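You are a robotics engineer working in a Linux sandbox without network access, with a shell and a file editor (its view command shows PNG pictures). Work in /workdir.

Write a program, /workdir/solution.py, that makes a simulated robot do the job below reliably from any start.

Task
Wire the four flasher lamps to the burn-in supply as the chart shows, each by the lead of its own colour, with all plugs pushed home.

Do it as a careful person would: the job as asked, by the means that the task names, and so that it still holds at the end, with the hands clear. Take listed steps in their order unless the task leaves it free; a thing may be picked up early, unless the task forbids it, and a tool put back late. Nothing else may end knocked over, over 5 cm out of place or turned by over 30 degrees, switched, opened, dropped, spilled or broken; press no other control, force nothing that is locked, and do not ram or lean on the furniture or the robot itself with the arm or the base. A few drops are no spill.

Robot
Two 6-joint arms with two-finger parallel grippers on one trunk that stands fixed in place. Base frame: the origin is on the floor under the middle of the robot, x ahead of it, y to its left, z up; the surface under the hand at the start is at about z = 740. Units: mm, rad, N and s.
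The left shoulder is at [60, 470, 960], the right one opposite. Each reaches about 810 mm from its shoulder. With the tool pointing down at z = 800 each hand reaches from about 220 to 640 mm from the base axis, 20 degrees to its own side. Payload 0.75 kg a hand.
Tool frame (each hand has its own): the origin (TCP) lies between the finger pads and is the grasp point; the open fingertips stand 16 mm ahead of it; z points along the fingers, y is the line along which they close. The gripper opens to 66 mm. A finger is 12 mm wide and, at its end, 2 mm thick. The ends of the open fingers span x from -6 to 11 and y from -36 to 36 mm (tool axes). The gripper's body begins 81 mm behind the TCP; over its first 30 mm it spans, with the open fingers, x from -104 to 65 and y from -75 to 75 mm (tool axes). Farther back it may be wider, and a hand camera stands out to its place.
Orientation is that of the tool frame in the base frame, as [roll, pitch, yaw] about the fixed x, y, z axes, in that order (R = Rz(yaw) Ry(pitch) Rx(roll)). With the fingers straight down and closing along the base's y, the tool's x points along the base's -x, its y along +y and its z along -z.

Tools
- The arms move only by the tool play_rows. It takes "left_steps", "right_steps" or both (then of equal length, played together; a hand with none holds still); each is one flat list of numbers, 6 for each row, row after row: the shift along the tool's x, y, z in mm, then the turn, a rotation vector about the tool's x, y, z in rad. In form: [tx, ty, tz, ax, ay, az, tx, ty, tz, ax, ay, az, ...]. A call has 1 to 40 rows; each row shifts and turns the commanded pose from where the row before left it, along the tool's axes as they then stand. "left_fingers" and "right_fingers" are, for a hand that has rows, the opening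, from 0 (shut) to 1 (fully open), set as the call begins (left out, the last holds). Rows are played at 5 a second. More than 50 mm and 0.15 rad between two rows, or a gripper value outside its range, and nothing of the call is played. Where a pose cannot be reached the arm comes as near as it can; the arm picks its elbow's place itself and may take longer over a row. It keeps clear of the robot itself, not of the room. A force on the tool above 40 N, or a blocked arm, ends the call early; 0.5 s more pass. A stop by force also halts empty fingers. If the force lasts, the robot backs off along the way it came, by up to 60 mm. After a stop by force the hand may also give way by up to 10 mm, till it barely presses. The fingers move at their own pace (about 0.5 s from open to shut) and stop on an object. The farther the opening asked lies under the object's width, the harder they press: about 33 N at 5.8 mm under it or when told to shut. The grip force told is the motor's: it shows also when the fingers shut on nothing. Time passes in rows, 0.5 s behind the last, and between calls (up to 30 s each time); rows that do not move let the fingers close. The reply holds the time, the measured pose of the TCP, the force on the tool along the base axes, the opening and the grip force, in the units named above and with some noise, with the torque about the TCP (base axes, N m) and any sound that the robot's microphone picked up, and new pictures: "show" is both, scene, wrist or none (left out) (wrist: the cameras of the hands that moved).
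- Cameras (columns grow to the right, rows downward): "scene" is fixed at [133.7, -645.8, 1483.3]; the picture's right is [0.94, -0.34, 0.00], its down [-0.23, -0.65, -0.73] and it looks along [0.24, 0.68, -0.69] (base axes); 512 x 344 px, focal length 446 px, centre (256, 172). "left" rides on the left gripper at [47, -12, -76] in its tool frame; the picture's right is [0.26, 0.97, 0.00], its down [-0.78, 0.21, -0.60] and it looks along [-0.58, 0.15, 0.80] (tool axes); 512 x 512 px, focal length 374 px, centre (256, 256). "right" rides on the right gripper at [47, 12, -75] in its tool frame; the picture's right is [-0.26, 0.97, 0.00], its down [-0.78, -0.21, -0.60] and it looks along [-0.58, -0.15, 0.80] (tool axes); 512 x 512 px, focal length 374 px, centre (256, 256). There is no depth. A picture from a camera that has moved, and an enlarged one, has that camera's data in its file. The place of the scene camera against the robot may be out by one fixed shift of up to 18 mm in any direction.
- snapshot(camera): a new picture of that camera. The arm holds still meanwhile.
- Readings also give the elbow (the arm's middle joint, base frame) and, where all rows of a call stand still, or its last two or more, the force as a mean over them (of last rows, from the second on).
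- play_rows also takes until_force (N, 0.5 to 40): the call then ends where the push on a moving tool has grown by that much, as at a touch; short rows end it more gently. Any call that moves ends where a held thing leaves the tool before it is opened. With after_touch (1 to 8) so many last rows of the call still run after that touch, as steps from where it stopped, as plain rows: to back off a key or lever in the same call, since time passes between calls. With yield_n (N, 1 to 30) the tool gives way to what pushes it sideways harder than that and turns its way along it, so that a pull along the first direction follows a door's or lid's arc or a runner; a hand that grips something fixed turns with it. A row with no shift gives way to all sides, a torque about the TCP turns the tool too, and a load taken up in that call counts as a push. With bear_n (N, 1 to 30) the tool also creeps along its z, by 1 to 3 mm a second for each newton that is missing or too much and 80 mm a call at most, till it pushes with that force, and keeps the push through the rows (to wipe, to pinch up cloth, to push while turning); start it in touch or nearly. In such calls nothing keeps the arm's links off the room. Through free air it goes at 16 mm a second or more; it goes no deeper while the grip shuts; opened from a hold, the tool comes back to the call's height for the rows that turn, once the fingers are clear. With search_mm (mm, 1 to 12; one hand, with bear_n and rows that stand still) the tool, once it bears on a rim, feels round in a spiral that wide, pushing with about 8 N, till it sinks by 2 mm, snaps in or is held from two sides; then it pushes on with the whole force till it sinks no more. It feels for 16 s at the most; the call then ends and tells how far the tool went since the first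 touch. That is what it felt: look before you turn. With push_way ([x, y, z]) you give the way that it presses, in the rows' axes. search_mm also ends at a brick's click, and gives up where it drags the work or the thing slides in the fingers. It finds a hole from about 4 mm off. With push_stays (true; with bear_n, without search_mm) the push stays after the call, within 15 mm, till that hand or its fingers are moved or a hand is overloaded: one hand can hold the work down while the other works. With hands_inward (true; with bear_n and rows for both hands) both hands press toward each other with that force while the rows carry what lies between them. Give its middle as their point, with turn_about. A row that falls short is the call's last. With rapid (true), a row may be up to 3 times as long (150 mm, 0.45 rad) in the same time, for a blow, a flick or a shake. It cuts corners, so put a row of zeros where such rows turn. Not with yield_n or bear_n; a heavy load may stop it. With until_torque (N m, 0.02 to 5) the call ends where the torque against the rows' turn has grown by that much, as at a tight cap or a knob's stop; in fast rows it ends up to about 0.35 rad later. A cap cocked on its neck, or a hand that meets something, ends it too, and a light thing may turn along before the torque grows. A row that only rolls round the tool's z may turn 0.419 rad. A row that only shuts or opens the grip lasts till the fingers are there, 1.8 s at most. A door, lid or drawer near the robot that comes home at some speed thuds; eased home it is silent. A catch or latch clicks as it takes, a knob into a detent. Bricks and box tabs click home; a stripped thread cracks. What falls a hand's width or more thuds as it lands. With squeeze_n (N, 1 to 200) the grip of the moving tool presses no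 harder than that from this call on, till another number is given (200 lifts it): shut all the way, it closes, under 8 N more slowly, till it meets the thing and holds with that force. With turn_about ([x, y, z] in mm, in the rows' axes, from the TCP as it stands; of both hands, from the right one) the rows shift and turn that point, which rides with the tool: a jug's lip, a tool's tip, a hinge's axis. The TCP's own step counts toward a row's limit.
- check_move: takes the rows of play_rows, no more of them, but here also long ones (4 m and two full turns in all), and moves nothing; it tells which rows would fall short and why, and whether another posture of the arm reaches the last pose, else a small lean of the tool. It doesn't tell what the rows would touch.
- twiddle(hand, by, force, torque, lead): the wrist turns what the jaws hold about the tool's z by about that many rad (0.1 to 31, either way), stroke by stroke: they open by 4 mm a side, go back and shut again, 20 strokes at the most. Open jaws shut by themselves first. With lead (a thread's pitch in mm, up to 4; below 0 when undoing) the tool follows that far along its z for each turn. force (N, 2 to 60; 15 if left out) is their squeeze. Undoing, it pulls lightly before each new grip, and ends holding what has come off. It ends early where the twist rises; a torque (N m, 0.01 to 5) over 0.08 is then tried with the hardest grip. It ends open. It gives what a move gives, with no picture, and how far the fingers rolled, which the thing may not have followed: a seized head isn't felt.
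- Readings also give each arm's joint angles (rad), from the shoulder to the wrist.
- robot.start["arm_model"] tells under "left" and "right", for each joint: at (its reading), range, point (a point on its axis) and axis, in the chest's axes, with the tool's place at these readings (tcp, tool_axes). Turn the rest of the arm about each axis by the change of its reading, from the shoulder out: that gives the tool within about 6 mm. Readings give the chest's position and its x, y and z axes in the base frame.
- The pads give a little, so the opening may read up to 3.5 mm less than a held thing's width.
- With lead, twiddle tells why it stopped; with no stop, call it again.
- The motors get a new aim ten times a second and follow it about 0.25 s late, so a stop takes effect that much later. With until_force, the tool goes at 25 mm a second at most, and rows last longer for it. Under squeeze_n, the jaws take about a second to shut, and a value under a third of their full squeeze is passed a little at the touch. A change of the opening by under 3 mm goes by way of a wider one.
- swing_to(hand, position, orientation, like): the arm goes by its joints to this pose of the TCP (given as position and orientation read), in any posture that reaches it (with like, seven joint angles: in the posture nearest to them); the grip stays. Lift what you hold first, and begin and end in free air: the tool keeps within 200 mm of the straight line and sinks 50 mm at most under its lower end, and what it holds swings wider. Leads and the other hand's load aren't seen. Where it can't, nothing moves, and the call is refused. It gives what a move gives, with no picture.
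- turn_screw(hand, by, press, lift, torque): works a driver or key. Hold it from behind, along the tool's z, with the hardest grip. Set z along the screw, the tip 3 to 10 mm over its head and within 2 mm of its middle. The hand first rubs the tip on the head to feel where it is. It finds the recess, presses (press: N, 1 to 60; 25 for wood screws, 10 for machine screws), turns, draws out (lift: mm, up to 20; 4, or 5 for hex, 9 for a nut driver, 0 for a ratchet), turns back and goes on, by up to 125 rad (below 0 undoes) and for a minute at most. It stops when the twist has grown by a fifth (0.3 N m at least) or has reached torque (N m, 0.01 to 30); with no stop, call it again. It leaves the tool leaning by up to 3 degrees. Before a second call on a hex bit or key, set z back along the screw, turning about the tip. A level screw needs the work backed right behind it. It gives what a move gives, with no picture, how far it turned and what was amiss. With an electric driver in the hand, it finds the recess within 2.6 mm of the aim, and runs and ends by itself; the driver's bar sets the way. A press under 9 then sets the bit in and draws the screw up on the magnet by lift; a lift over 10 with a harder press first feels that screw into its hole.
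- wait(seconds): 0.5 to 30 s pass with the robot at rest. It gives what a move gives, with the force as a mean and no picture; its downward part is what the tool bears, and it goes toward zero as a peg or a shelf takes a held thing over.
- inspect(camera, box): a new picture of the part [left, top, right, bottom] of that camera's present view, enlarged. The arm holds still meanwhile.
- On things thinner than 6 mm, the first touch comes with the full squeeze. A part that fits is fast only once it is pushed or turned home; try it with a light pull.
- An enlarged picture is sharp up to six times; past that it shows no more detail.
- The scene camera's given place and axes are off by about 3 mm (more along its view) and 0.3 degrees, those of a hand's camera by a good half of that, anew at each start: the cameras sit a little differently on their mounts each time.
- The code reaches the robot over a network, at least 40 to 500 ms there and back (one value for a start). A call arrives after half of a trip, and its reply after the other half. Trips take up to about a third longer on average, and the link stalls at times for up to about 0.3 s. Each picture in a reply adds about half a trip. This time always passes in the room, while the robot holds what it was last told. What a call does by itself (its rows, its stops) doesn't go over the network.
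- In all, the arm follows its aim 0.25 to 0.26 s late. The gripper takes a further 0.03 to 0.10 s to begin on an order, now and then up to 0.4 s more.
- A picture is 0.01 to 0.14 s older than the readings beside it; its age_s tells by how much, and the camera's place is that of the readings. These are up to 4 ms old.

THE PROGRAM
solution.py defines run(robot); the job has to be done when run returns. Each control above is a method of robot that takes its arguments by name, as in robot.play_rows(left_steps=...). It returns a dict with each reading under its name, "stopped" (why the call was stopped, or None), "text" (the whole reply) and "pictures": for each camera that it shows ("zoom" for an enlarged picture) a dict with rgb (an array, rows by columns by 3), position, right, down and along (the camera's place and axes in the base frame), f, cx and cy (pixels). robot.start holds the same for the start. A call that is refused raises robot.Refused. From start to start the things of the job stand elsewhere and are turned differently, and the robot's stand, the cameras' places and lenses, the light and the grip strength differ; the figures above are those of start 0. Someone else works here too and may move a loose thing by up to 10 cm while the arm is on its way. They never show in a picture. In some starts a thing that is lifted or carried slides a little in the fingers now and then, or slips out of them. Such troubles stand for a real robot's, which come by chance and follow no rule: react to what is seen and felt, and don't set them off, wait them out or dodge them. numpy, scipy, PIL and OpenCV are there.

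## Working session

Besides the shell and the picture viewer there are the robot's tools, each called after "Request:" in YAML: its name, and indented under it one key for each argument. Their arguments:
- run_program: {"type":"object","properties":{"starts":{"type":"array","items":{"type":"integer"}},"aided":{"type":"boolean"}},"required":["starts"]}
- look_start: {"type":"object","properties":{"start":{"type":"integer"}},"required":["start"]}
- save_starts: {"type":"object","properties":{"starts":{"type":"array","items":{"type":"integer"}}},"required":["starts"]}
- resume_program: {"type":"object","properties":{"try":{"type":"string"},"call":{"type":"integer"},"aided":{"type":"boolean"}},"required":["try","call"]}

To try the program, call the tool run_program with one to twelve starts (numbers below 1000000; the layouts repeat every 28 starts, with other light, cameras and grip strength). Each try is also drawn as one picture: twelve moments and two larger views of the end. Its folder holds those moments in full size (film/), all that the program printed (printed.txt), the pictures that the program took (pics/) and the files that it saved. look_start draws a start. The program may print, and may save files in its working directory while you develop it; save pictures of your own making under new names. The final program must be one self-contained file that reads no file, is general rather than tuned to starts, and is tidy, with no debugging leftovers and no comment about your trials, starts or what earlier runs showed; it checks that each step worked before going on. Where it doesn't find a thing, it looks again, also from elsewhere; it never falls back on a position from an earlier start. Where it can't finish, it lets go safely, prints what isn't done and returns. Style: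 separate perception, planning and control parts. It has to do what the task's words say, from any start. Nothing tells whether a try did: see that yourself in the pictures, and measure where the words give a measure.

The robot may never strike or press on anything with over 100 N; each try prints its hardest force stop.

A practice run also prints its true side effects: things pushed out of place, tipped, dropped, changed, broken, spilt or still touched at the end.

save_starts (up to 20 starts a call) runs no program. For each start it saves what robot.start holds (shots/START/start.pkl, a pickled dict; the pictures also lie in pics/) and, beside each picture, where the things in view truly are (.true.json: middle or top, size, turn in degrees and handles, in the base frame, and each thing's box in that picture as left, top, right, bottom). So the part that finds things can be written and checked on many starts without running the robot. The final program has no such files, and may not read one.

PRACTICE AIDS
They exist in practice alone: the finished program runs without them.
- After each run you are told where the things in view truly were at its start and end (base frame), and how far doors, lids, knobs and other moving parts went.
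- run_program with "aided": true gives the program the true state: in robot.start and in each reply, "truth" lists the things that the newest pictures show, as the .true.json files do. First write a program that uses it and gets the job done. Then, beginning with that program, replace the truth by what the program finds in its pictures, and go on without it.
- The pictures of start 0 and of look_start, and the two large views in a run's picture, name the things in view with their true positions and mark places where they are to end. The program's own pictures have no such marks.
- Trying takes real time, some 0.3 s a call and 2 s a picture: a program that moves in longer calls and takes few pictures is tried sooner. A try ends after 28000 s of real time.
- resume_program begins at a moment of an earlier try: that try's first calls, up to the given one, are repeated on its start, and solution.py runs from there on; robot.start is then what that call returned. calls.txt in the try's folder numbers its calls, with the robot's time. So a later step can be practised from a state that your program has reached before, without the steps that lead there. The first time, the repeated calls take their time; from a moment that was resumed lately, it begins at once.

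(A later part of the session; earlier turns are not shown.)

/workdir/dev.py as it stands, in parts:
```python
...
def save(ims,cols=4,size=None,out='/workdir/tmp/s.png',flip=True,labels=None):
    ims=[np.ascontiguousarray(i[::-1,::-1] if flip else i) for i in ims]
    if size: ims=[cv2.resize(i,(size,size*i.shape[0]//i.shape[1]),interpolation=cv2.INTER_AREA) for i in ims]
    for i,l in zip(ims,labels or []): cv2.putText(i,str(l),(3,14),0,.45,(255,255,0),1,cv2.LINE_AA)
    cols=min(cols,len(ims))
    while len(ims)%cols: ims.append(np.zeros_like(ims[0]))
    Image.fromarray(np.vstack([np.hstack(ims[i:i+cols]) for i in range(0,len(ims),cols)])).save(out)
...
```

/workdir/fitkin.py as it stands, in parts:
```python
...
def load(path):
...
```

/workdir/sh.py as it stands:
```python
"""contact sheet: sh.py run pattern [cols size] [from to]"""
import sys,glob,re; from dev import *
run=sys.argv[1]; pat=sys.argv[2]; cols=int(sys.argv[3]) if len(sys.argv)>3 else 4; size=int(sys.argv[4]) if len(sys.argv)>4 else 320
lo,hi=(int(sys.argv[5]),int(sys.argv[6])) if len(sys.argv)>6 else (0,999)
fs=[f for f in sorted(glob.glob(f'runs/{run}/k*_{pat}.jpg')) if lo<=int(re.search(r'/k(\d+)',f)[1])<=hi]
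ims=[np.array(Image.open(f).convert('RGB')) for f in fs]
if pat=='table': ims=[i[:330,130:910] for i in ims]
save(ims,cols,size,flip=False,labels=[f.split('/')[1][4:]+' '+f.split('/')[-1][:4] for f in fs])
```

```bash
cd /workdir; sed -n '/== k16 /,/== k20 /p' runs/019_start14/log.txt | cut -c1-200; python sh.py 019_start14 table 3 520 1 50
```

```text
== k16 call 164 t 511 r(-140,16,61|0.74) b(-172,102,-71|0.96) b(-213,87,-71|0.95) g(-179,-107,-4|0.99) g(-177,-23,20|0.75)
MOVE green [-178.8 -106.7    3.5] ('green', 'body', 'right') 0.0 -> supply cost 0.0
hover 0.94 [-1.3  0.4  1.4] 4.93 [ 0.9 -1.5 -0. ]
grip [ 0.1  0.3 -1.1] 10.8
sight 0.83 [ 0.7  0.3 -2.2] [ 0.   0.6 -0.5] hole [0.  0.3 0.3] roll 0.0
   before [-2.5 -1.8 -1. ]
   push 2 [ 2.   0.  -0.3] -10 
   push 6 [ 4.3  0.4 -0.2] -10 
   push 10 [ 9.   0.4 -0. ] -17 snap
   push 13 [ 9.2  1.4 -0.4] -25 
   push -5 [7.7 0.3 0.1] 4 
   push 0 [7.9 0.5 0.1] -6 
   !! 184 {'heard': 'pop'}
   push -3 [-12.1   6.5  -1.4] 7 pop
sight 0.84 [ 0.1  0.3 -0.6] [-0.   1.1  1.1] hole [0.  0.4 0.1] roll 0.0
   before [-2.7 -0.5 -1. ]
   push 2 [ 1.7  0.8 -0.6] -9 
   push 6 [ 3.3  0.8 -0.3] -11 
   push 10 [ 8.6  0.8 -0.1] -14 snap
   push 13 [ 9.3  1.5 -0.4] -24 
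   push -5 [ 8.8  0.6 -0. ] 5 
   push 0 [ 9.   0.9 -0.1] -3 
overlaps {'r<y': 87, 'r<g': 118, 'y<r': 11, 'y<g': 110, 'g<r': 25, 'g<y': 65}
tasks [(2.5, 'g', -143, 'l'), (7.2, 'r', 7, 'l'), (8.8, 'b', -213, 'l'), (11.3, 'b', -171, 's'), (13.3, 'b', -213, 's')]
== k20 call 201 t 610 r(7,281,82|0.48) b(-213,86,-71|0.99) b(-172,101,-70|0.99) g(-143,47,78|0.95)
```

View /workdir/tmp/s.png

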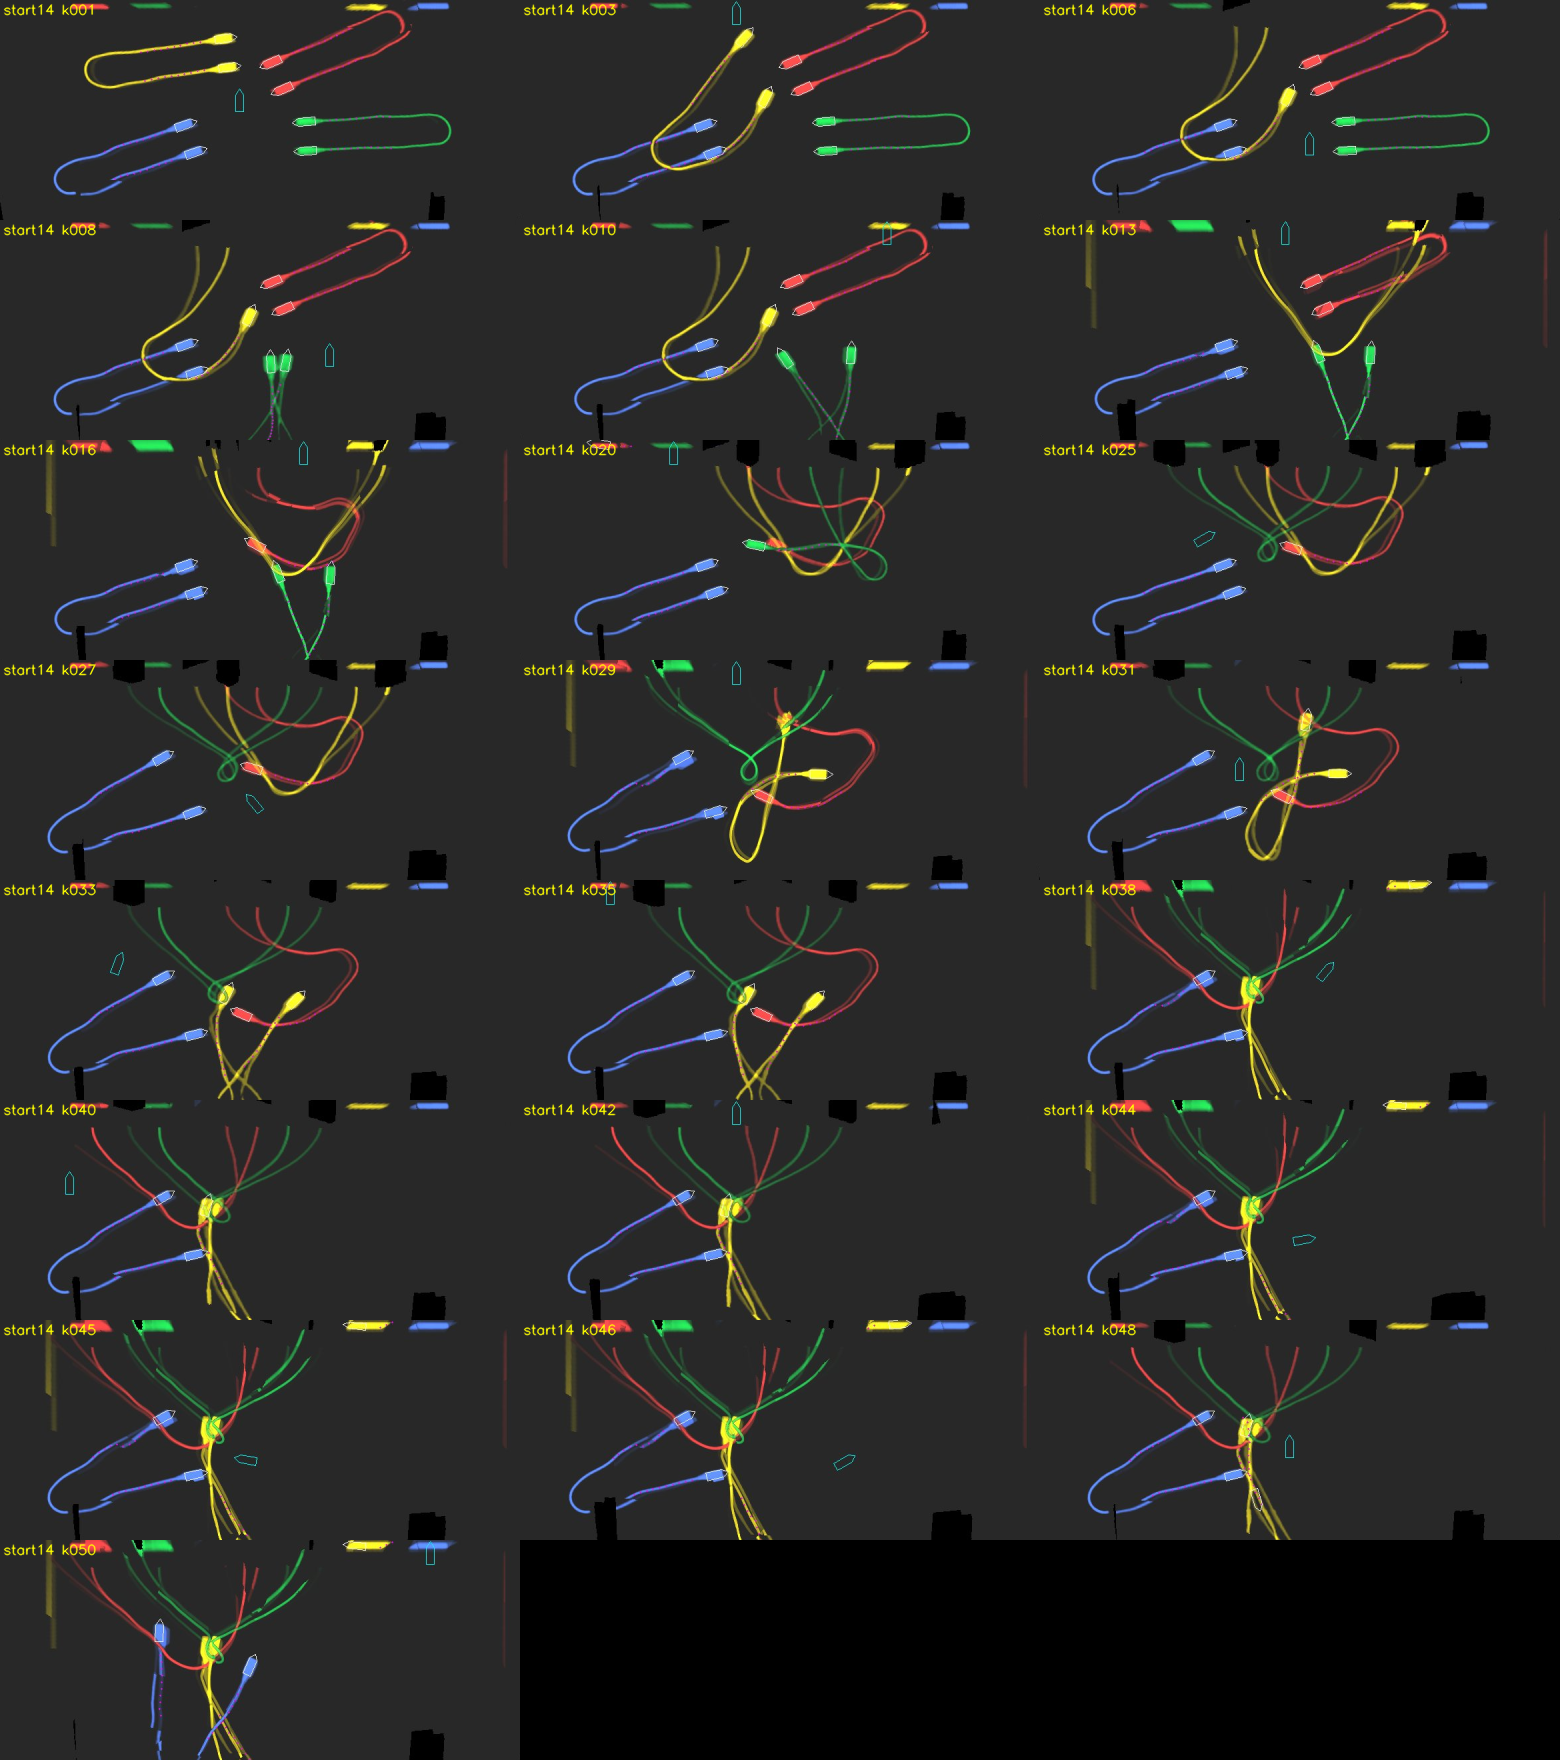

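```bash
cd /workdir; cut -c1-170 runs/019_start18/log.txt | grep -v "push\|before\|^overlaps\|^tasks\|^again\|^survey" | sed -n 1,112p;  python sh.py 019_start18 table 3 520 1 58
```

```text
== k1 call 28 t 122 y(-9,74,-75|0.99) y(-51,66,-75|0.74) r(-60,-68,129|0.93) r(-94,-96,129|0.92) b(-203,30,-107|0.78) b(-245,41,-107|0.74) g(-125,55,125|0.91) g(-161,32,1
MOVE yellow [-50.6  65.9   4.4] ('yellow', 'body', 'left') 0.3 -> (array([-105.,   90.,    6.]), -60) cost 2.6
hover 1.0 [0.  0.1 0.9] 5.3 [-1.2  0.8 -0. ]
grip [ 0.6  0.6 -1.2] 11.0
== k3 call 43 t 154 y(-109,85,-69|1.00) y(-9,73,-74|0.99) r(-94,-98,129|1.00) r(-60,-70,129|1.00) b(-204,28,-104|0.99) b(-247,39,-104|0.99) g(-161,29,125|1.00) g(-124,54,
MOVE yellow [-8.6 73.1  6.3] ('yellow', 0, 'left') 3.9 -> (array([-144.,  -60.,    6.]), -60) cost 6.5
hover cable [0.  0.5 0. ]
grip [-0.8  0.6 -1.6] 5.3
== k5 call 58 t 196 y(-150,-50,-96|0.77) y(-112,58,-41|0.77) r(-94,-98,129|1.00) r(-59,-71,129|1.00) b(-246,38,-104|0.97) b(-204,28,-104|0.96) g(-124,53,125|0.94) g(-161,
MOVE red [-59.3 -70.8   4. ] ('red', 4, 'right') 4.7 -> (array([-196.,  -30.,    6.]), 80) cost 7.2
hover cable [ 0.  -0.5  0. ]
grip [ 0.3  0.3 -1.6] 2.2
== k7 call 73 t 246 y(-153,-48,-99|0.99) y(-113,59,-41|0.74) r(-135,-104,38|1.00) r(-152,-63,59|0.97) b(-204,30,-106|0.80) b(-246,41,-107|0.75) g(-126,54,126|0.88) g(-162
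MOVE red [-134.6 -104.     2.9] ('red', 'body', 'left') 0.9 -> supply cost 1.1
hover 0.98 [-0.2 -1.6  2. ] 5.03 [0.6 0.1 0. ]
grip [-2.  -0.4 -2.9] 10.8
sight 0.97 [ 0.  -1.1 -0.8] [ 0.   2.5 -0.2] hole [ 0.  -0.6  1.1] roll 0.0
== k10 call 100 t 336 y(-149,-41,-100|0.98) y(-111,58,-41|0.67) r(-128,-34,-120|0.86) b(-247,39,-105|0.94) b(-205,29,-106|0.91) g(-164,28,137|0.80) g(-126,54,127|0.78)
MOVE yellow [-111.5   58.2    2.7] ('yellow', 'body', 'left') 2.8 -> supply cost 3.2
hover 0.86 [-1.  -0.5  2.4] 5.03 [-2.6  0.9 -0. ]
grip [-3.7  0.5 -2.6] 12.4
sight 0.72 [ 3.1 -1.  -1.6] [-0.  2.  2.] hole [ 0.  -0.4  1.1] roll 0.0
   !! 124 {'stopped in row 5 (left hand)': 'the force on the tool passed its limit at 40 N (the readings are from after the stop); the commanded pose is now the measured 
STOP [-20.9  68.   53.1] [-2.8  2.4  1.1] 11.5
PRINT Trying again, as the left arm was stopped: stopped in row 5 (left hand): the force on the tool passed its limit at 40 N (the readings are from after the stop); the 
   !! 125 {'heard': 'pop'}
== k13 call 137 t 528 y(-96,26,-32|0.78) y(-186,43,-161|0.77) r(-137,-39,-119|0.99) b(-204,28,-104|0.97) b(-247,39,-104|0.94) g(8,140,-79|0.53) g(4,-165,-21|0.00)
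MOVE yellow [-96.2  25.9   3.4] ('yellow', 'body', 'left') 2.6 -> supply cost 2.7
hover 1.0 [-0.4 -0.9  1.7] 5.1 [-0.4 -0.2  0. ]
grip [ 0.3  0.4 -0.4] 11.0
sight 1.0 [-0.6 -1.4 -0.6] [ 0.   1.1 -1. ] hole [ 0.  -0.6  0.6] roll 0.0
== k16 call 168 t 620 y(-76,473,-120|0.83) r(-118,-2,-157|0.74) b(-204,28,-103|0.95) b(-246,39,-104|0.90) g(8,188,85|0.53) g(-5,-174,-32|0.00)
MOVE green [  -4.9 -174.     6. ] ('green', 2, 'left') 3.9 -> (array([-144.,  -75.,    6.]), -60) cost 7.8
hover cable [-0. 10.  0.]
grip [-0.4  0.1 -2. ] 1.8
== k18 call 183 t 670 y(-176,83,-175|1.00) r(-118,-2,-157|0.84) b(-203,30,-87|0.96) b(-247,39,-105|0.95) g(-175,169,88|0.98) g(-197,84,138|0.87)
MOVE red [-118.3   -1.8    4. ] ('red', 'body', 'left') 0.2 -> (array([-105.,  -75.,    6.]), -100) cost 3.1
hover 1.0 [-0.2  0.9  1.4] 5.56 [-37.5  -0.5   0.2]
grip [ 0.9  0.1 -1.2] 13.0
== k20 call 198 t 711 y(-175,82,-174|1.00) r(-111,-61,-95|1.00) b(-203,29,-86|1.00) b(-247,38,-104|1.00) g(-174,167,88|0.98) g(-197,84,138|0.86)
MOVE yellow [-175.5   82.1    2.9] ('yellow', 'body', 'left') 0.0 -> (array([-105., -105.,    6.]), -20) cost 2.3
hover 0.99 [-1.1 -1.2  2.1] 5.03 [-0.9 -7.3  0.1]
grip [ 0.7 -1.2  0.1] 10.9
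== k22 call 213 t 768 y(-107,-112,-72|1.00) r(-95,-53,-107|1.00) b(-246,39,-104|0.99) b(-204,28,-90|0.94) g(-189,120,114|0.86) g(-167,107,-101|0.65)
MOVE yellow [-106.8 -111.5    4. ] ('yellow', 'body', 'left') 0.0 -> lamp cost 1.5
hover 0.98 [ 0.1 -0.7  0.9] 4.93 [ 0.8 -4.1 -0. ]
grip [-0.6 -1.4 -0.7] 10.7
sight 0.84 [ 0.5 -1.1 -1.1] [ 0.   1.7 -0. ] hole [ 0.  -0.6  0.5] roll -0.4
== k25 call 238 t 837 r(-95,-53,-107|1.00) b(-204,28,-91|1.00) b(-246,38,-104|0.99) g(-189,120,113|0.86) g(-167,106,-100|0.62)
MOVE green [-167.2  105.9    5.4] ('green', 'body', 'left') 3.2 -> (array([-118.,  255.,    6.]), -100) cost 6.4
hover 0.46 [2.3 0.1 0.5] 5.88 [4. 1. 0.]
grip [ 0.3  2.4 -1.9] 10.8
== k27 call 254 t 887 r(-98,-56,-93|0.77) b(-204,28,-91|1.00) b(-246,38,-104|0.97) g(-116,280,83|1.00) g(-185,132,169|0.85)
MOVE green [-184.6  132.     2.8] ('green', 'body', 'left') 1.4 -> (array([-183.,  -30.,    6.]), -100) cost 5.2
hover 0.79 [-0.4 -0.6  2.5] 5.23 [0.  4.2 0. ]
grip [ 0.7  0.1 -0.5] 10.9
== k29 call 270 t 939 r(-90,-56,-99|0.89) b(-203,28,-91|1.00) b(-246,38,-104|0.99) g(-116,236,95|0.99) g(-185,-29,-109|0.97)
MOVE green [-116.1  236.5    5.9] ('green', 'body', 'left') 0.0 -> (array([-118.,  285.,    6.]), 60) cost 2.9
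hover 0.85 [-0.6 -1.  -0.8] 5.25 [-1.1 -0.9  0. ]
grip [ 0.3 -0.6 -0.5] 10.6
== k31 call 286 t 982 r(-95,-54,-95|0.79) b(-204,29,-91|0.98) b(-246,39,-104|0.96) g(-123,289,74|0.99) g(-184,-28,-102|0.95)
MOVE red [-95.1 -54.4   4.9] ('red', 5, 'left') 4.6 -> (array([-118.,   30.,    6.]), -80) cost 6.7
hover cable [ 0. -3.  0.]
grip [ 1.5 -1.1  0.2] 1.8
   !! 294 {'heard': 'pop'}
PRINT The plug has come out of the red lead's socket on the supply.
== k33 call 301 t 1033 r(-103,113,-52|0.67) r(-53,94,-13|0.65) b(-204,28,-92|0.99) b(-245,40,-98|0.84) g(-132,300,40|1.00) g(-181,-23,-83|0.91)
MOVE red [-103.1  112.6    8.9] ('red', 'body', 'left') 1.0 -> supply cost 1.1
hover 0.23 [ 4.1 -1.3  0.2] 8.5 [-15.9  -6.2   0.9]
PRINT Trying again, as the red lead is not where it was seen.
== k35 call 308 t 1044 r(-51,93,-14|0.64) r(8,283,82|0.47) b(-204,28,-93|0.99) b(-245,40,-98|0.98) g(-131,300,40|1.00) g(-181,-24,-83|0.95)
MOVE red [-51.4  93.4   4.8] ('red', 'body', 'left') 3.6 -> supply cost 3.7
hover 0.32 [-2.  -3.3  1.1] 6.04 [4.9 5.  0.2]
PRINT Trying again, as the red lead is not where it was seen.
== k37 call 321 t 1088 r(7,283,84|0.57) b(-204,29,-93|0.98) b(-245,40,-99|0.93) g(-131,301,41|0.99) g(-181,-24,-83|0.94) r(-18,45,-45|0.00)
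MOVE red [-18.4  45.4   6. ] ('red', 2, 'left') 3.1 -> (array([-105.,   45.,    6.]), -20) cost 5.5
hover cable [0. 0. 0.]
grip [ -2.3   1.5 -10.9] 0.1
PRINT Trying again, as the fingers shut to 0.1 mm, which is not the red lead.
== k39 call 333 t 1117 r(-144,168,127|0.67) r(-1,227,-98|0.48) b(-204,29,-93|0.83) b(-245,40,-99|0.77) g(-131,300,40|1.00) g(-182,-25,-84|0.92)
MOVE red [-144.2  167.8    5.8] ('red', 1, 'left') 2.7 -> (array([-105.,  210.,    6.]), 100) cost 4.9
hover cable [ 0. -2.  0.]
grip [-0.5  1.   0.2] 2.8
== k41 call 349 t 1163 r(-56,100,-38|0.71) r(-57,71,-128|0.49) b(-245,40,-99|1.00) b(-204,29,-93|0.94) g(-132,301,43|1.00) g(-181,-24,-83|0.95)
MOVE red [-55.9 100.    5.6] ('red', 'body', 'left') 1.2 -> lamp cost 1.3
hover 0.4 [-0.8 -2.   0.5] 6.07 [5.4 5.3 0.2]
grip [-9.7 -0.1 -7.3] 10.9
PRINT Trying again, as the plug lies so in the hand that it can't go into the red lead's socket on the lamp.
== k43 call 364 t 1197 r(-61,94,-23|0.98) r(-108,90,-48|0.98) b(-245,40,-98|1.00) b(-205,29,-93|1.00) g(-139,307,51|1.00) g(-182,-24,-83|0.95)
MOVE red [-108.2   90.1    3.8] ('red', 'body', 'left') 3.2 -> supply cost 3.4
hover 0.76 [-0.4 -0.2  2.2] 6.03 [13.6  3.5  0.4]
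grip [-0.7 -0.8 -2.8] 12.6
sight 0.78 [ 2.8 -0.9 -2.8] [ 0.   0.7 -1. ] hole [ 0.  -0.4  1.4] roll 0.0
== k46 call 391 t 1267 r(-2,227,-98|0.47) b(-246,40,-98|0.95) b(-205,28,-91|0.87) g(-140,308,53|1.00) g(-182,-24,-83|0.94)
MOVE green [-181.8  -24.3    3.5] ('green', 'body', 'left') 0.3 -> supply cost 1.1
hover 0.9 [-0.2 -0.3  1.6] 5.04 [0.5 4.4 0. ]
grip [-1.7 -0.4  0.2] 10.8
sight 0.81 [-0.4 -1.2 -2. ] [ 0.1  6.4 -0.9] hole [ 0.  -1.2  1.1] roll -0.1
== k49 call 416 t 1328 r(-2,227,-98|0.46) b(-246,40,-98|0.95) b(-205,28,-90|0.74) g(-157,266,82|1.00)
MOVE blue [-205.    27.9    4.4] ('blue', 2, 'left') 2.8 -> (array([-183.,  -15.,    6.]), 0) cost 5.1
hover cable [0.  1.5 0. ]
grip [-1.2  0.4 -0.4] 1.6
== k51 call 431 t 1371 r(8,227,-82|0.46) b(-183,-14,0|0.81) b(-204,-27,11|0.79) g(-157,240,95|0.99)
MOVE green [-156.6  239.8    5.9] ('green', 'body', 'left') 0.0 -> lamp cost 0.4
hover 0.83 [-1.1 -1.2 -0.8] 5.11 [-1.6 -1.   0. ]
grip [-0.3  0.2 -1.2] 10.9
sight 0.83 [ 1.4 -1.2 -1.4] [-0.   0.1  0. ] hole [ 0.  -0.9  0.6] roll 0.1
== k54 call 456 t 1423 r(8,227,-82|0.47) b(-204,-27,11|0.80) b(-183,-14,1|0.77)
MOVE blue [-204.3  -26.8    4. ] ('blue', 'body', 'right') 0.1 -> lamp cost 0.2
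hover 0.9 [-1.8 -0.2  0.9] 4.88 [ 0.4 -2.5 -0. ]
grip [ 0.3  0.7 -1. ] 11.0
sight 0.86 [ 0.5 -0.9 -0.9] [-0.  -0.1 -1.7] hole [ 0.  -0.4 -0.6] roll 0.0
```

View /workdir/tmp/s.png

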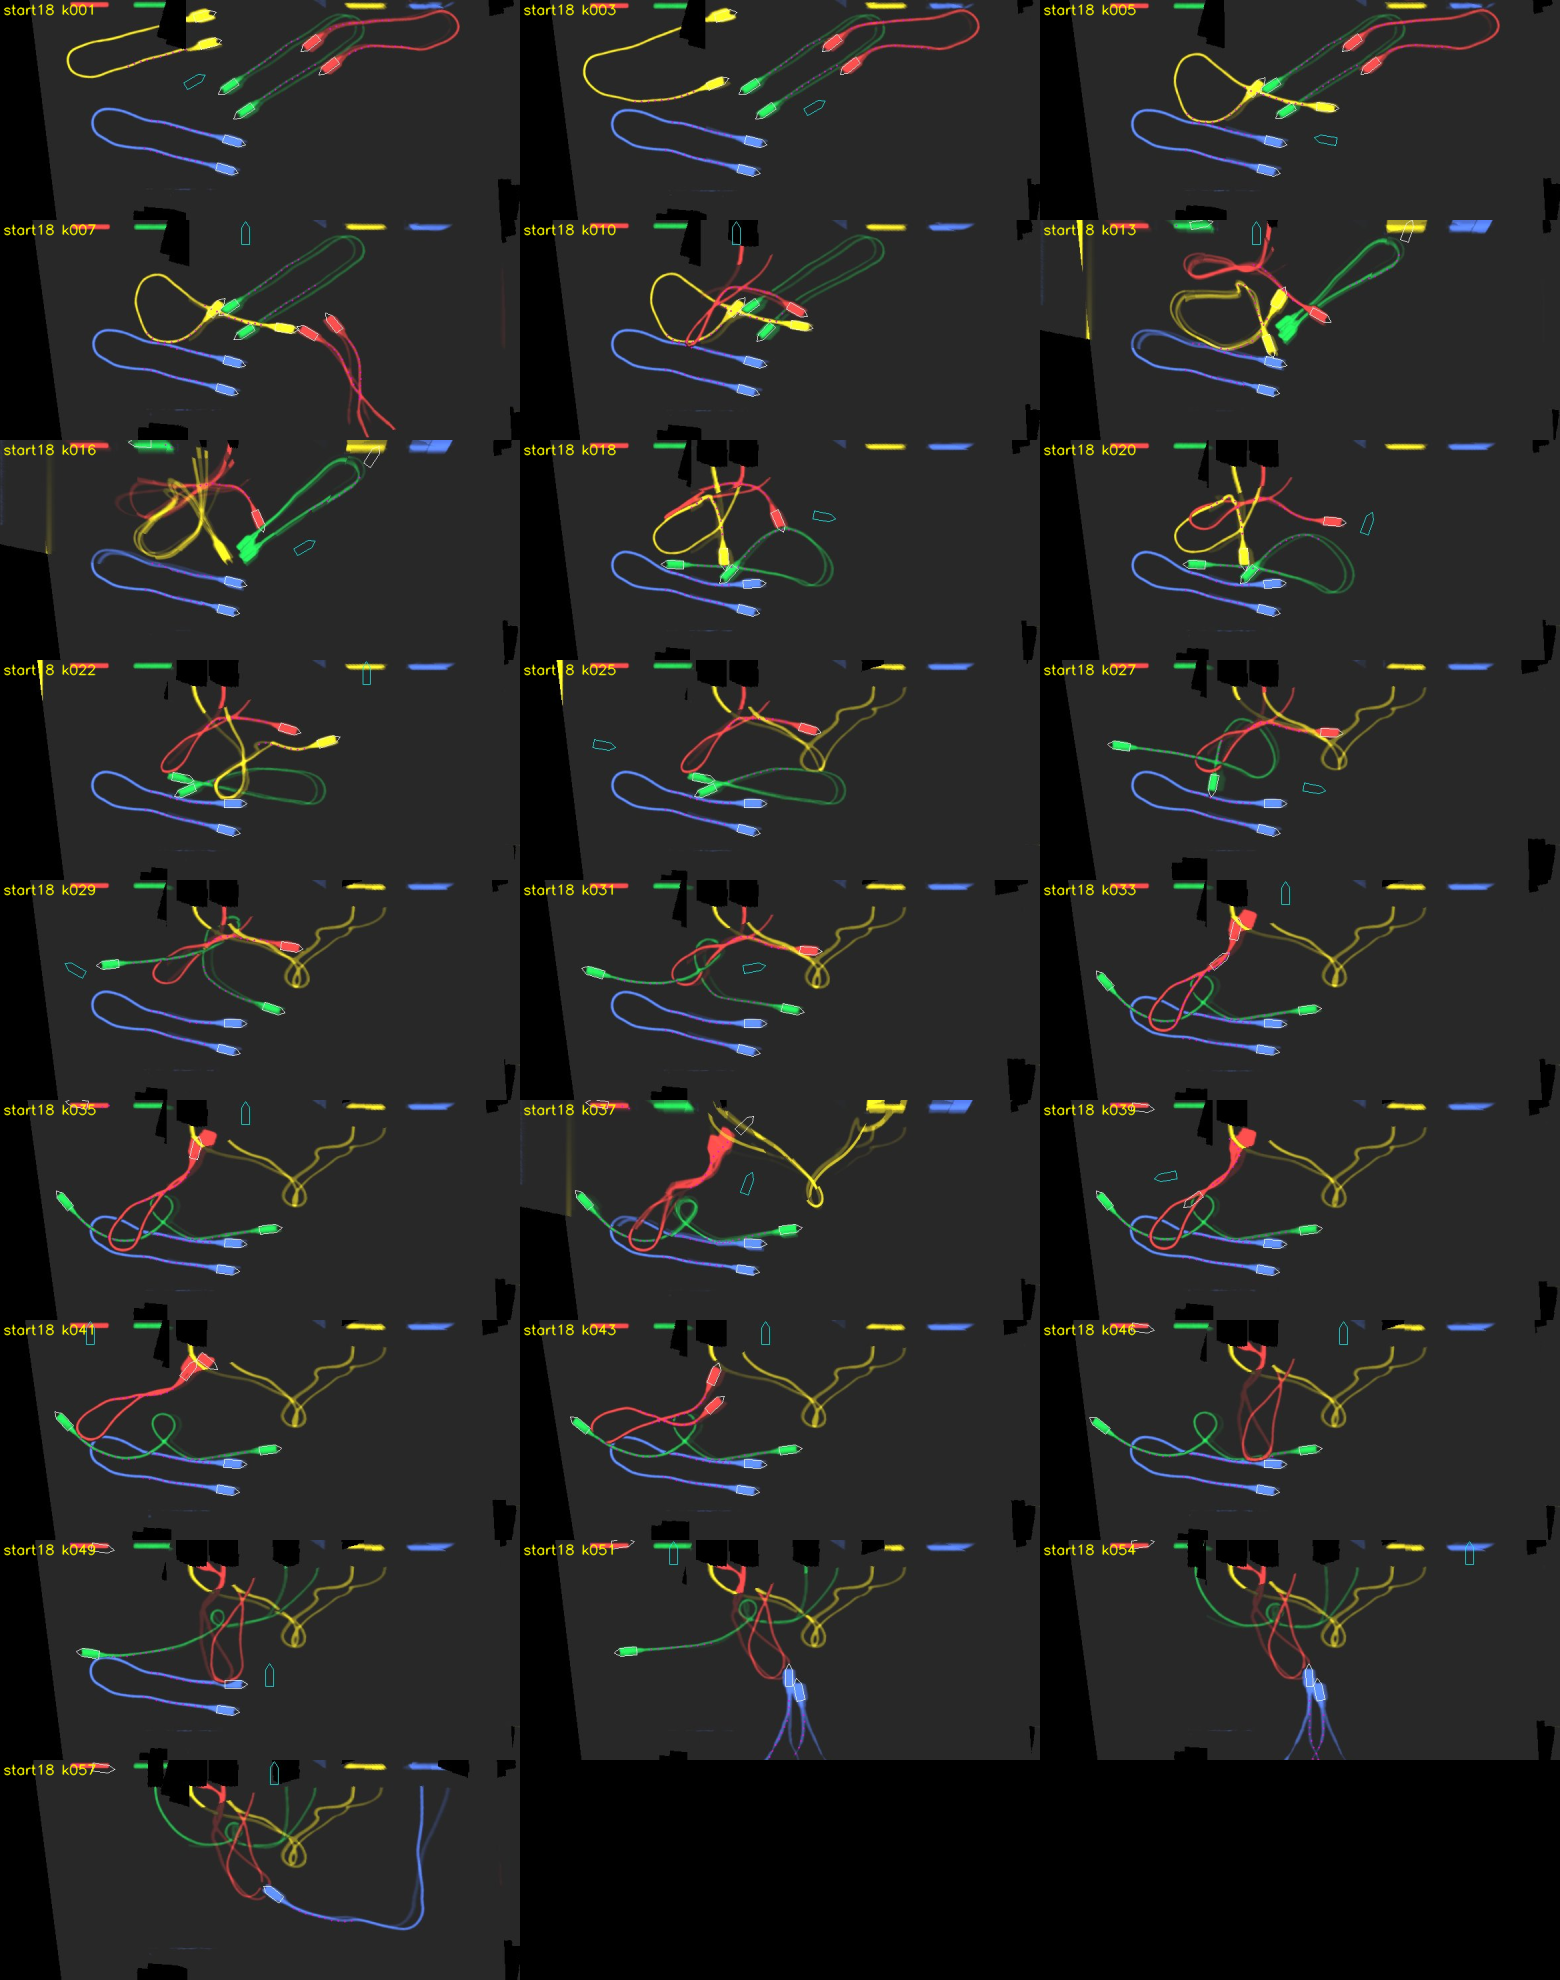

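```bash
cd /workdir; for s in 11 16 9; do echo "#### $s"; cut -c1-150 runs/019_start$s/log.txt | grep "^MOVE\|PRINT\|!!" | sed 's/array//; s/  */ /g' | cut -c1-125| head -34; done; python - <<'E'
from dev import *
import glob
ims=[];lab=[]
for s,n in ((11,12),(16,12),(9,9)):
    fs=sorted(glob.glob(f'runs/019_start{s}/k*_table.jpg'))[:n+3]
    for f in fs: ims.append(np.array(Image.open(f).convert('RGB'))[:330,130:910]); lab.append(f'{s} {f[-14:-10]}')
save(ims,4,390,flip=False,labels=lab)
E
```

```text
#### 11
MOVE red [-81.7 -67.1 4.6] ('red', 'body', 'right') 0.9 -> supply cost 1.5
MOVE red [-171.6 -21.6 4.9] ('red', 'body', 'right') 0.0 -> (([-196., 135., 6.]), 60) cost 2.1
MOVE red [-197.3 138.6 4.9] ('red', 'body', 'left') 0.0 -> lamp cost 0.3
MOVE blue [-179.7 105. 4.4] ('blue', 'body', 'left') 0.6 -> (([-131., -15., 6.]), -40) cost 2.7
MOVE blue [-132.4 -21.7 5.3] ('blue', 'body', 'right') 0.4 -> supply cost 0.6
PRINT Trying again, as the fingers shut to 0.2 mm, which is not the blue lead.
MOVE blue [-138.2 -25.8 3.6] ('blue', 'body', 'left') 0.2 -> supply cost 1.7
MOVE blue [-147.6 81.1 4.5] ('blue', 'body', 'left') 0.4 -> (([-131., 0., 6.]), -40) cost 2.5
MOVE blue [-138.1 -14.9 5.4] ('blue', 'body', 'right') 1.2 -> lamp cost 1.6
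MOVE yellow [-127.3 -47.4 6. ] ('yellow', 'body', 'left') 9.6 -> supply cost 10.1
 !! 209 {'stopped in row 6 (left hand)': 'the force on the tool passed its limit at 40 N (the readings are from after the sto
PRINT Trying again, as the left arm was stopped: stopped in row 6 (left hand): the force on the tool passed its limit at 40 N
MOVE yellow [-92.8 60.2 2.8] ('yellow', 0, 'left') 2.3 -> (([-118., 165., 6.]), 0) cost 4.8
PRINT Trying again, as the fingers shut to 0.1 mm, which is not the yellow lead.
MOVE yellow [-89.7 46.4 3.2] ('yellow', 0, 'right') 2.5 -> (([-157., 0., 6.]), 0) cost 4.9
PRINT Trying again, as the fingers shut to 0.0 mm, which is not the yellow lead.
MOVE yellow [-86.1 40.1 4.3] ('yellow', 1, 'right') 2.9 -> (([-157., 0., 6.]), 0) cost 5.2
PRINT Trying again, as the fingers shut to 0.0 mm, which is not the yellow lead.
MOVE yellow [-87.1 31.4 4.4] ('yellow', 1, 'left') 2.7 -> (([-170., 0., 6.]), -20) cost 5.1
MOVE yellow [-29.7 105.2 4.1] ('yellow', 'body', 'left') 0.0 -> supply cost 0.3
MOVE green [-180.8 -60.6 4. ] ('green', 'body', 'right') 0.2 -> (([-157., -120., 6.]), 80) cost 2.7
MOVE yellow [-163.5 -37.2 3.9] ('yellow', 'body', 'right') 0.2 -> lamp cost 0.4
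MOVE green [-223.8 -54.5 5.7] ('green', 'body', 'right') 0.2 -> (([-183., 15., 6.]), 20) cost 2.1
MOVE green [-183.6 18. 3.8] ('green', 'body', 'left') 1.3 -> lamp cost 1.4
MOVE green [-135.1 -129.7 3. ] ('green', 1, 'right') 2.4 -> (([-118., -75., 6.]), 0) cost 4.8
PRINT Trying again, as the fingers shut to 0.0 mm, which is not the green lead.
MOVE green [-131.4 -130. 3.1] ('green', 'body', 'right') 7.2 -> supply cost 7.3
#### 16
MOVE red [ -55.4 -139.1 3.5] ('red', 'body', 'right') 0.9 -> supply cost 1.9
MOVE red [ -83.1 -124.3 2.7] ('red', 'body', 'left') 0.5 -> lamp cost 0.7
MOVE yellow [-47.3 146.6 4.3] ('yellow', 'body', 'left') 1.5 -> (([-105., 60., 6.]), -80) cost 3.8
MOVE yellow [-112.4 57.2 4.5] ('yellow', 'body', 'left') 0.0 -> supply cost 0.4
MOVE green [-160.4 -68.7 5.8] ('green', 'body', 'right') 0.0 -> (([-118., -60., 6.]), 100) cost 2.4
MOVE yellow [-122.1 79.2 4.2] ('yellow', 'body', 'left') 0.2 -> lamp cost 1.8
MOVE blue [-166.8 49.6 2.2] ('blue', 'body', 'left') 0.0 -> (([-196., 15., 6.]), 0) cost 2.8
 !! 173 {'left hand out of reach, approached as far as the arm can': "row 3 (row 3: the arm would meet the robot's body; shor
PRINT Trying again, as the left arm was stopped: out of reach.
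MOVE blue [-181.5 28.6 3.2] ('blue', 'body', 'right') 0.7 -> supply cost 0.9
PRINT Trying again, as the fingers shut to 0.0 mm, which is not the blue lead.
MOVE blue [-180.6 38.5 3.4] ('blue', 'body', 'left') 2.0 -> supply cost 2.0
MOVE green [-117.7 -59.9 4.8] ('green', 'body', 'right') 0.0 -> (([-209., -30., 6.]), 80) cost 3.1
MOVE green [-205.5 -100.7 5.3] ('green', 'body', 'right') 0.0 -> (([-183., -210., 6.]), 0) cost 2.9
MOVE blue [-128.4 -51.5 6.1] ('blue', 'body', 'left') 0.0 -> (([-170., -150., 6.]), -40) cost 2.1
MOVE blue [-175.6 -160. 5.4] ('blue', 'body', 'right') 0.0 -> lamp cost 0.3
MOVE green [-219.1 -35.6 2.9] ('green', 'body', 'right') 0.0 -> supply cost 0.5
MOVE green [-210.4 -183.6 6.2] ('green', 'body', 'right') 0.2 -> (([-118., -45., 6.]), 40) cost 2.2
MOVE green [-114.6 -49.4 4. ] ('green', 'body', 'left') 0.1 -> lamp cost 0.2
PRINT Trying again, as the lead slipped in the left hand.
MOVE green [-121.2 -60.8 5.4] ('green', 'body', 'left') 2.0 -> lamp cost 2.0
#### 9
MOVE red [-80.7 -1.4 5.2] ('red', 'body', 'right') 0.0 -> supply cost 0.5
MOVE red [-122.8 12.7 6.6] ('red', 'body', 'right') 0.0 -> (([-105., 60., 6.]), 20) cost 1.8
MOVE red [-102.3 80.1 6.5] ('red', 'body', 'left') 0.7 -> lamp cost 0.8
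MOVE yellow [-79.5 120.4 5.4] ('yellow', 'body', 'left') 1.0 -> supply cost 1.5
MOVE yellow [-131.2 94.6 7.5] ('yellow', 4, 'left') 3.6 -> (([-105., -15., 6.]), -20) cost 5.4
 !! 130 {'stopped in row 10 (left hand)': 'the held thing left the tool; the commanded pose is now the measured one'}
PRINT Trying again, as the left arm was stopped: stopped in row 10 (left hand): the held thing left the tool; the commanded p
MOVE yellow [-64.5 -43.2 6. ] ('yellow', 'body', 'right') 0.4 -> lamp cost 0.6
MOVE green [-158.4 -108.9 5.4] ('green', 'body', 'right') 0.2 -> (([-118., -15., 6.]), 40) cost 2.9
MOVE blue [-223.6 6.3 6. ] ('blue', 'body', 'right') 0.5 -> lamp cost 0.8
MOVE blue [-110.9 61.8 6.7] ('blue', 'body', 'right') 8.0 -> supply cost 8.2
MOVE green [-201.3 -97.1 7.3] ('green', 'body', 'right') 0.2 -> (([-144., 60., 6.]), 40) cost 2.1
MOVE green [-143.4 60.4 6.5] ('green', 'body', 'left') 0.6 -> lamp cost 0.8
MOVE green [-91.1 -25.5 5.7] ('green', 0, 'right') 2.0 -> (([-209., 15., 6.]), -20) cost 4.7
MOVE green [-214.6 -11.7 5.1] ('green', 'body', 'right') 0.3 -> supply cost 0.6
```

View /workdir/tmp/s.png

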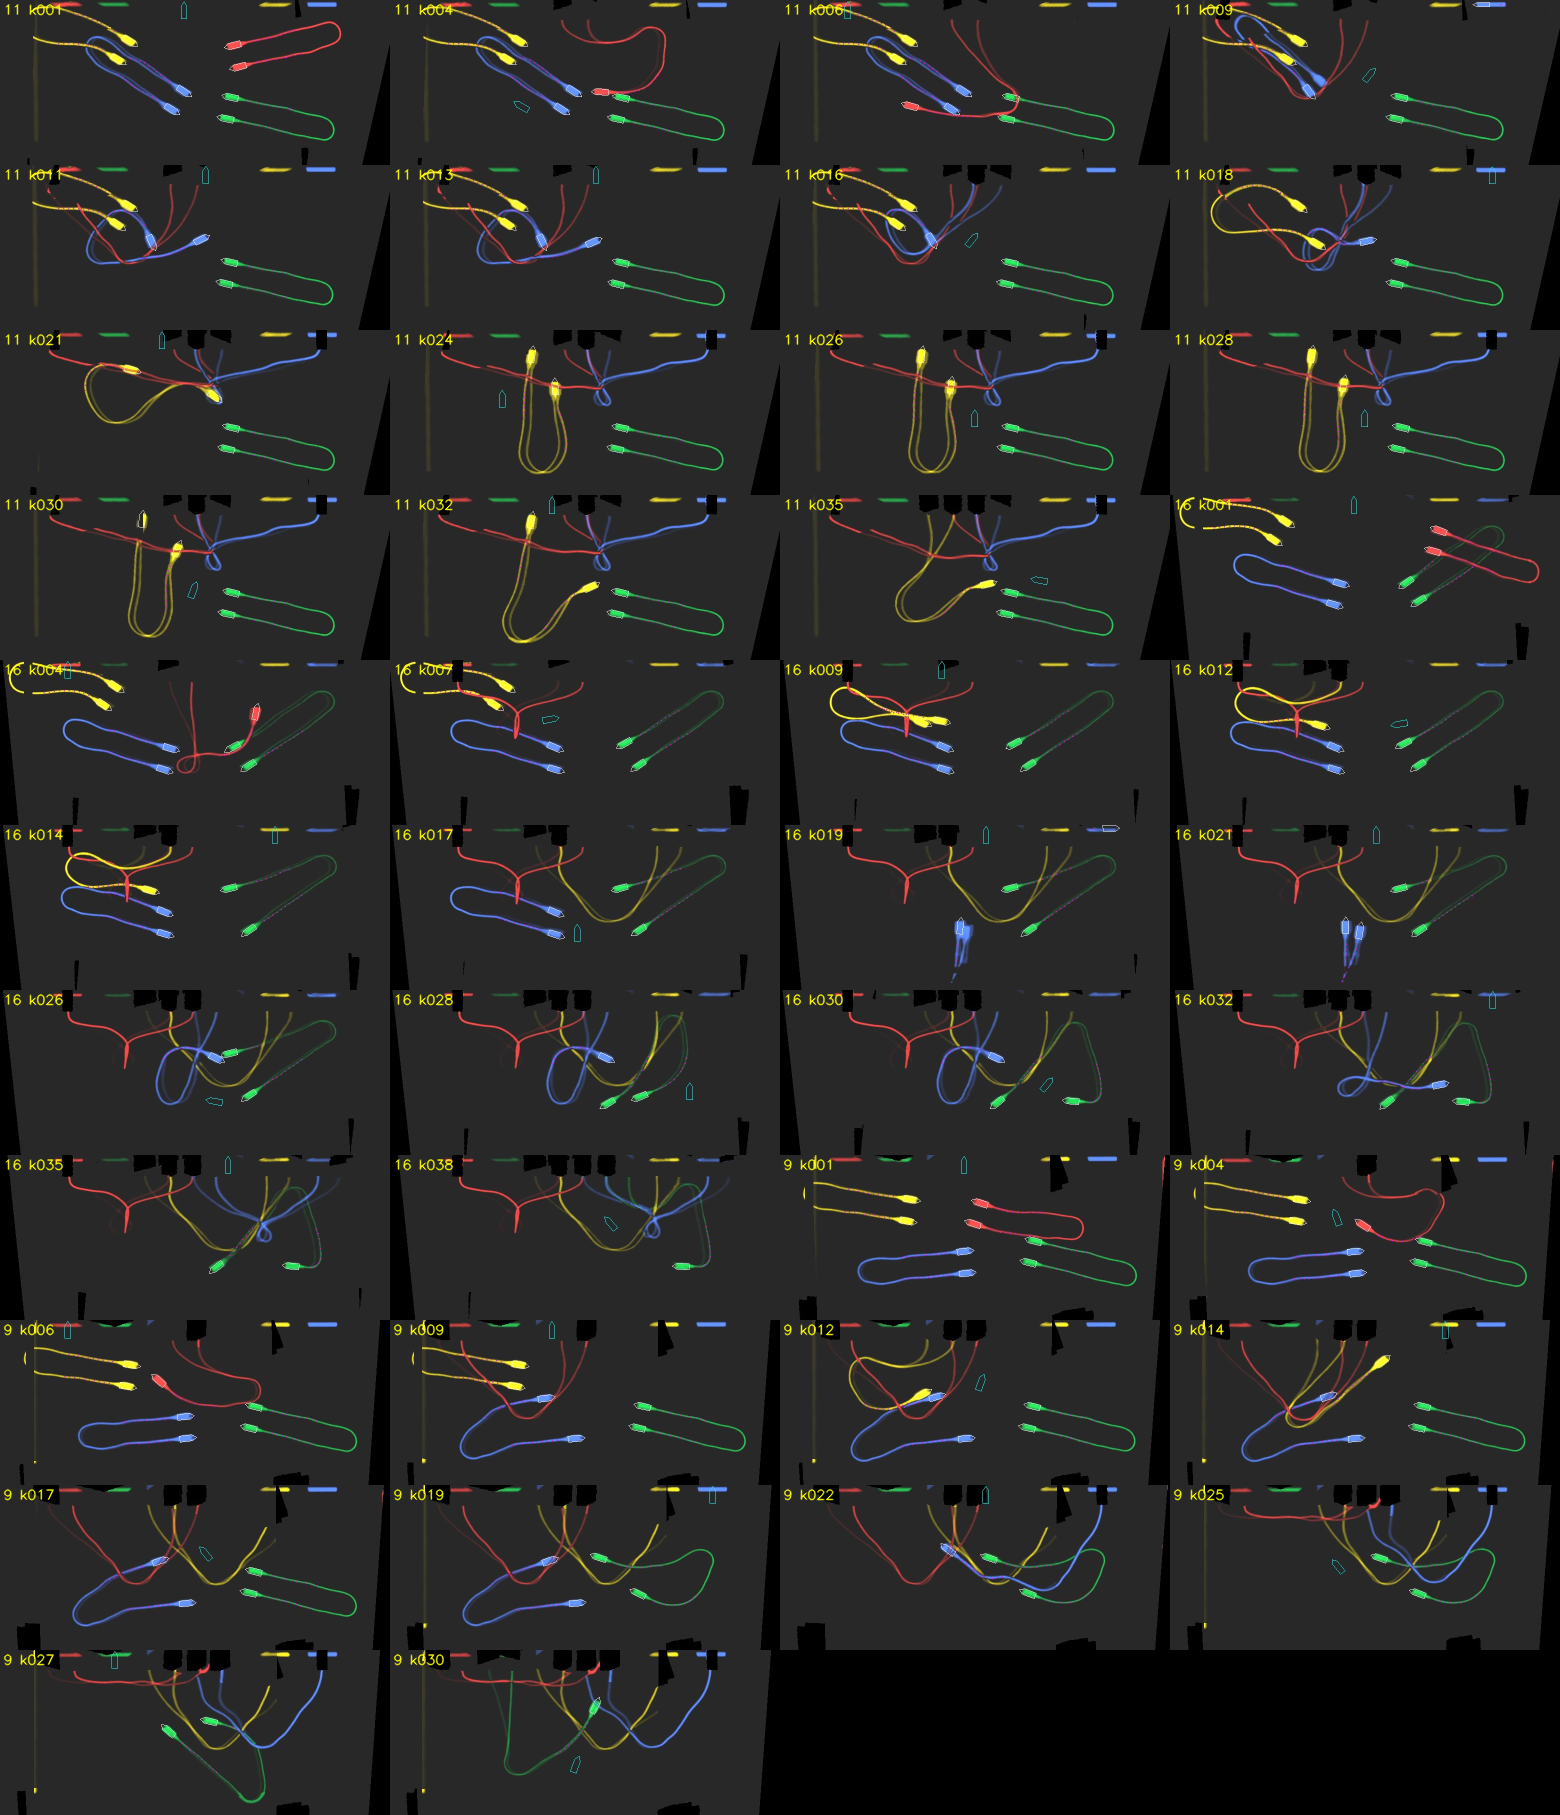

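```bash
cd /workdir; grep -h -B4 "fingers shut to" runs/019_start{11,16,5,21}/log.txt | grep -v "^tasks\|^overlaps\|^==\|PRINT" | cut -c1-140 | head -50; echo; cat runs/019_*/log.txt | grep "^grip" | python -c "
import sys,re,numpy as np
a=np.array([[float(x) for x in re.findall(r'-?\d+\.?\d*',l)] for l in sys.stdin]); print(len(a)); print(np.percentile(a,[2,10,25,50,75,90,98],axis=0).round(1))"
python - <<'E'
from dev import *
import re
rows=[]
for s in (0,5):
    for side,y,z,yaw,tilt,lean,text in pickle.load(open(f'runs/020_start{s}/probe.pkl','rb')):
        m=re.search(r"\(row (\d+): ([^;]*);(?: short by ([\d.]+) mm)?",text)
        rows.append((s,side,y,z,yaw,tilt,lean,int(m[1]) if m else None,m[2] if m else None,float(m[3] or 0) if m else 0))
print(Counter(r[8] for r in rows))
pickle.dump(rows,open('tmp/probe.pkl','wb'))
E
```

```text
MOVE blue [-132.4  -21.7    5.3] ('blue', 'body', 'right') 0.4 -> supply cost 0.6
hover 0.86 [-0.4 -0.1 -0.1] 5.2 [ 1.7 -1.  -0. ]
again [-0.4 -2.1  1.6]
grip [ 0.1  2.1 -2.9] 0.2
--
MOVE yellow [-92.8  60.2   2.8] ('yellow', 0, 'left') 2.3 -> (array([-118.,  165.,    6.]), 0) cost 4.8
hover cable [0. 0. 0.]
grip [-0.3 -0.2 -1.3] 0.1
--
MOVE yellow [-89.7  46.4   3.2] ('yellow', 0, 'right') 2.5 -> (array([-157.,    0.,    6.]), 0) cost 4.9
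hover cable [ 0.  -0.5  0. ]
grip [ 0.  -0.6  0.2] 0.0
--
MOVE yellow [-86.1  40.1   4.3] ('yellow', 1, 'right') 2.9 -> (array([-157.,    0.,    6.]), 0) cost 5.2
hover cable [-0.  -1.5  0. ]
grip [-0.1  0.6 -1.3] 0.0
--
MOVE green [-135.1 -129.7    3. ] ('green', 1, 'right') 2.4 -> (array([-118.,  -75.,    6.]), 0) cost 4.8
hover cable [0. 0. 0.]
grip [-0.4 -0.9  0.7] 0.0
--
MOVE blue [-181.5   28.6    3.2] ('blue', 'body', 'right') 0.7 -> supply cost 0.9
hover 0.92 [-1.6  3.6  1.6] 5.73 [-1.3 -0.9  0. ]
again [-4.6  3.8 -9.6]
grip [-4.9  4.3 -9.6] 0.0

173
[[-3.3 -1.3 -3.5  0. ]
 [-1.2 -1.  -1.7  1.5]
 [-0.5 -0.5 -0.9 10.6]
 [ 0.   0.   0.  10.9]
 [ 0.6  0.6  0.4 11. ]
 [ 1.2  1.2  0.7 11.3]
 [ 1.8  1.9  1.5 12.9]]
Counter({"the arm would meet the robot's body": 212, None: 73, 'the arm would meet the other arm': 13, 'joint 6 at its end (1 is at the shoulder)': 2})
```

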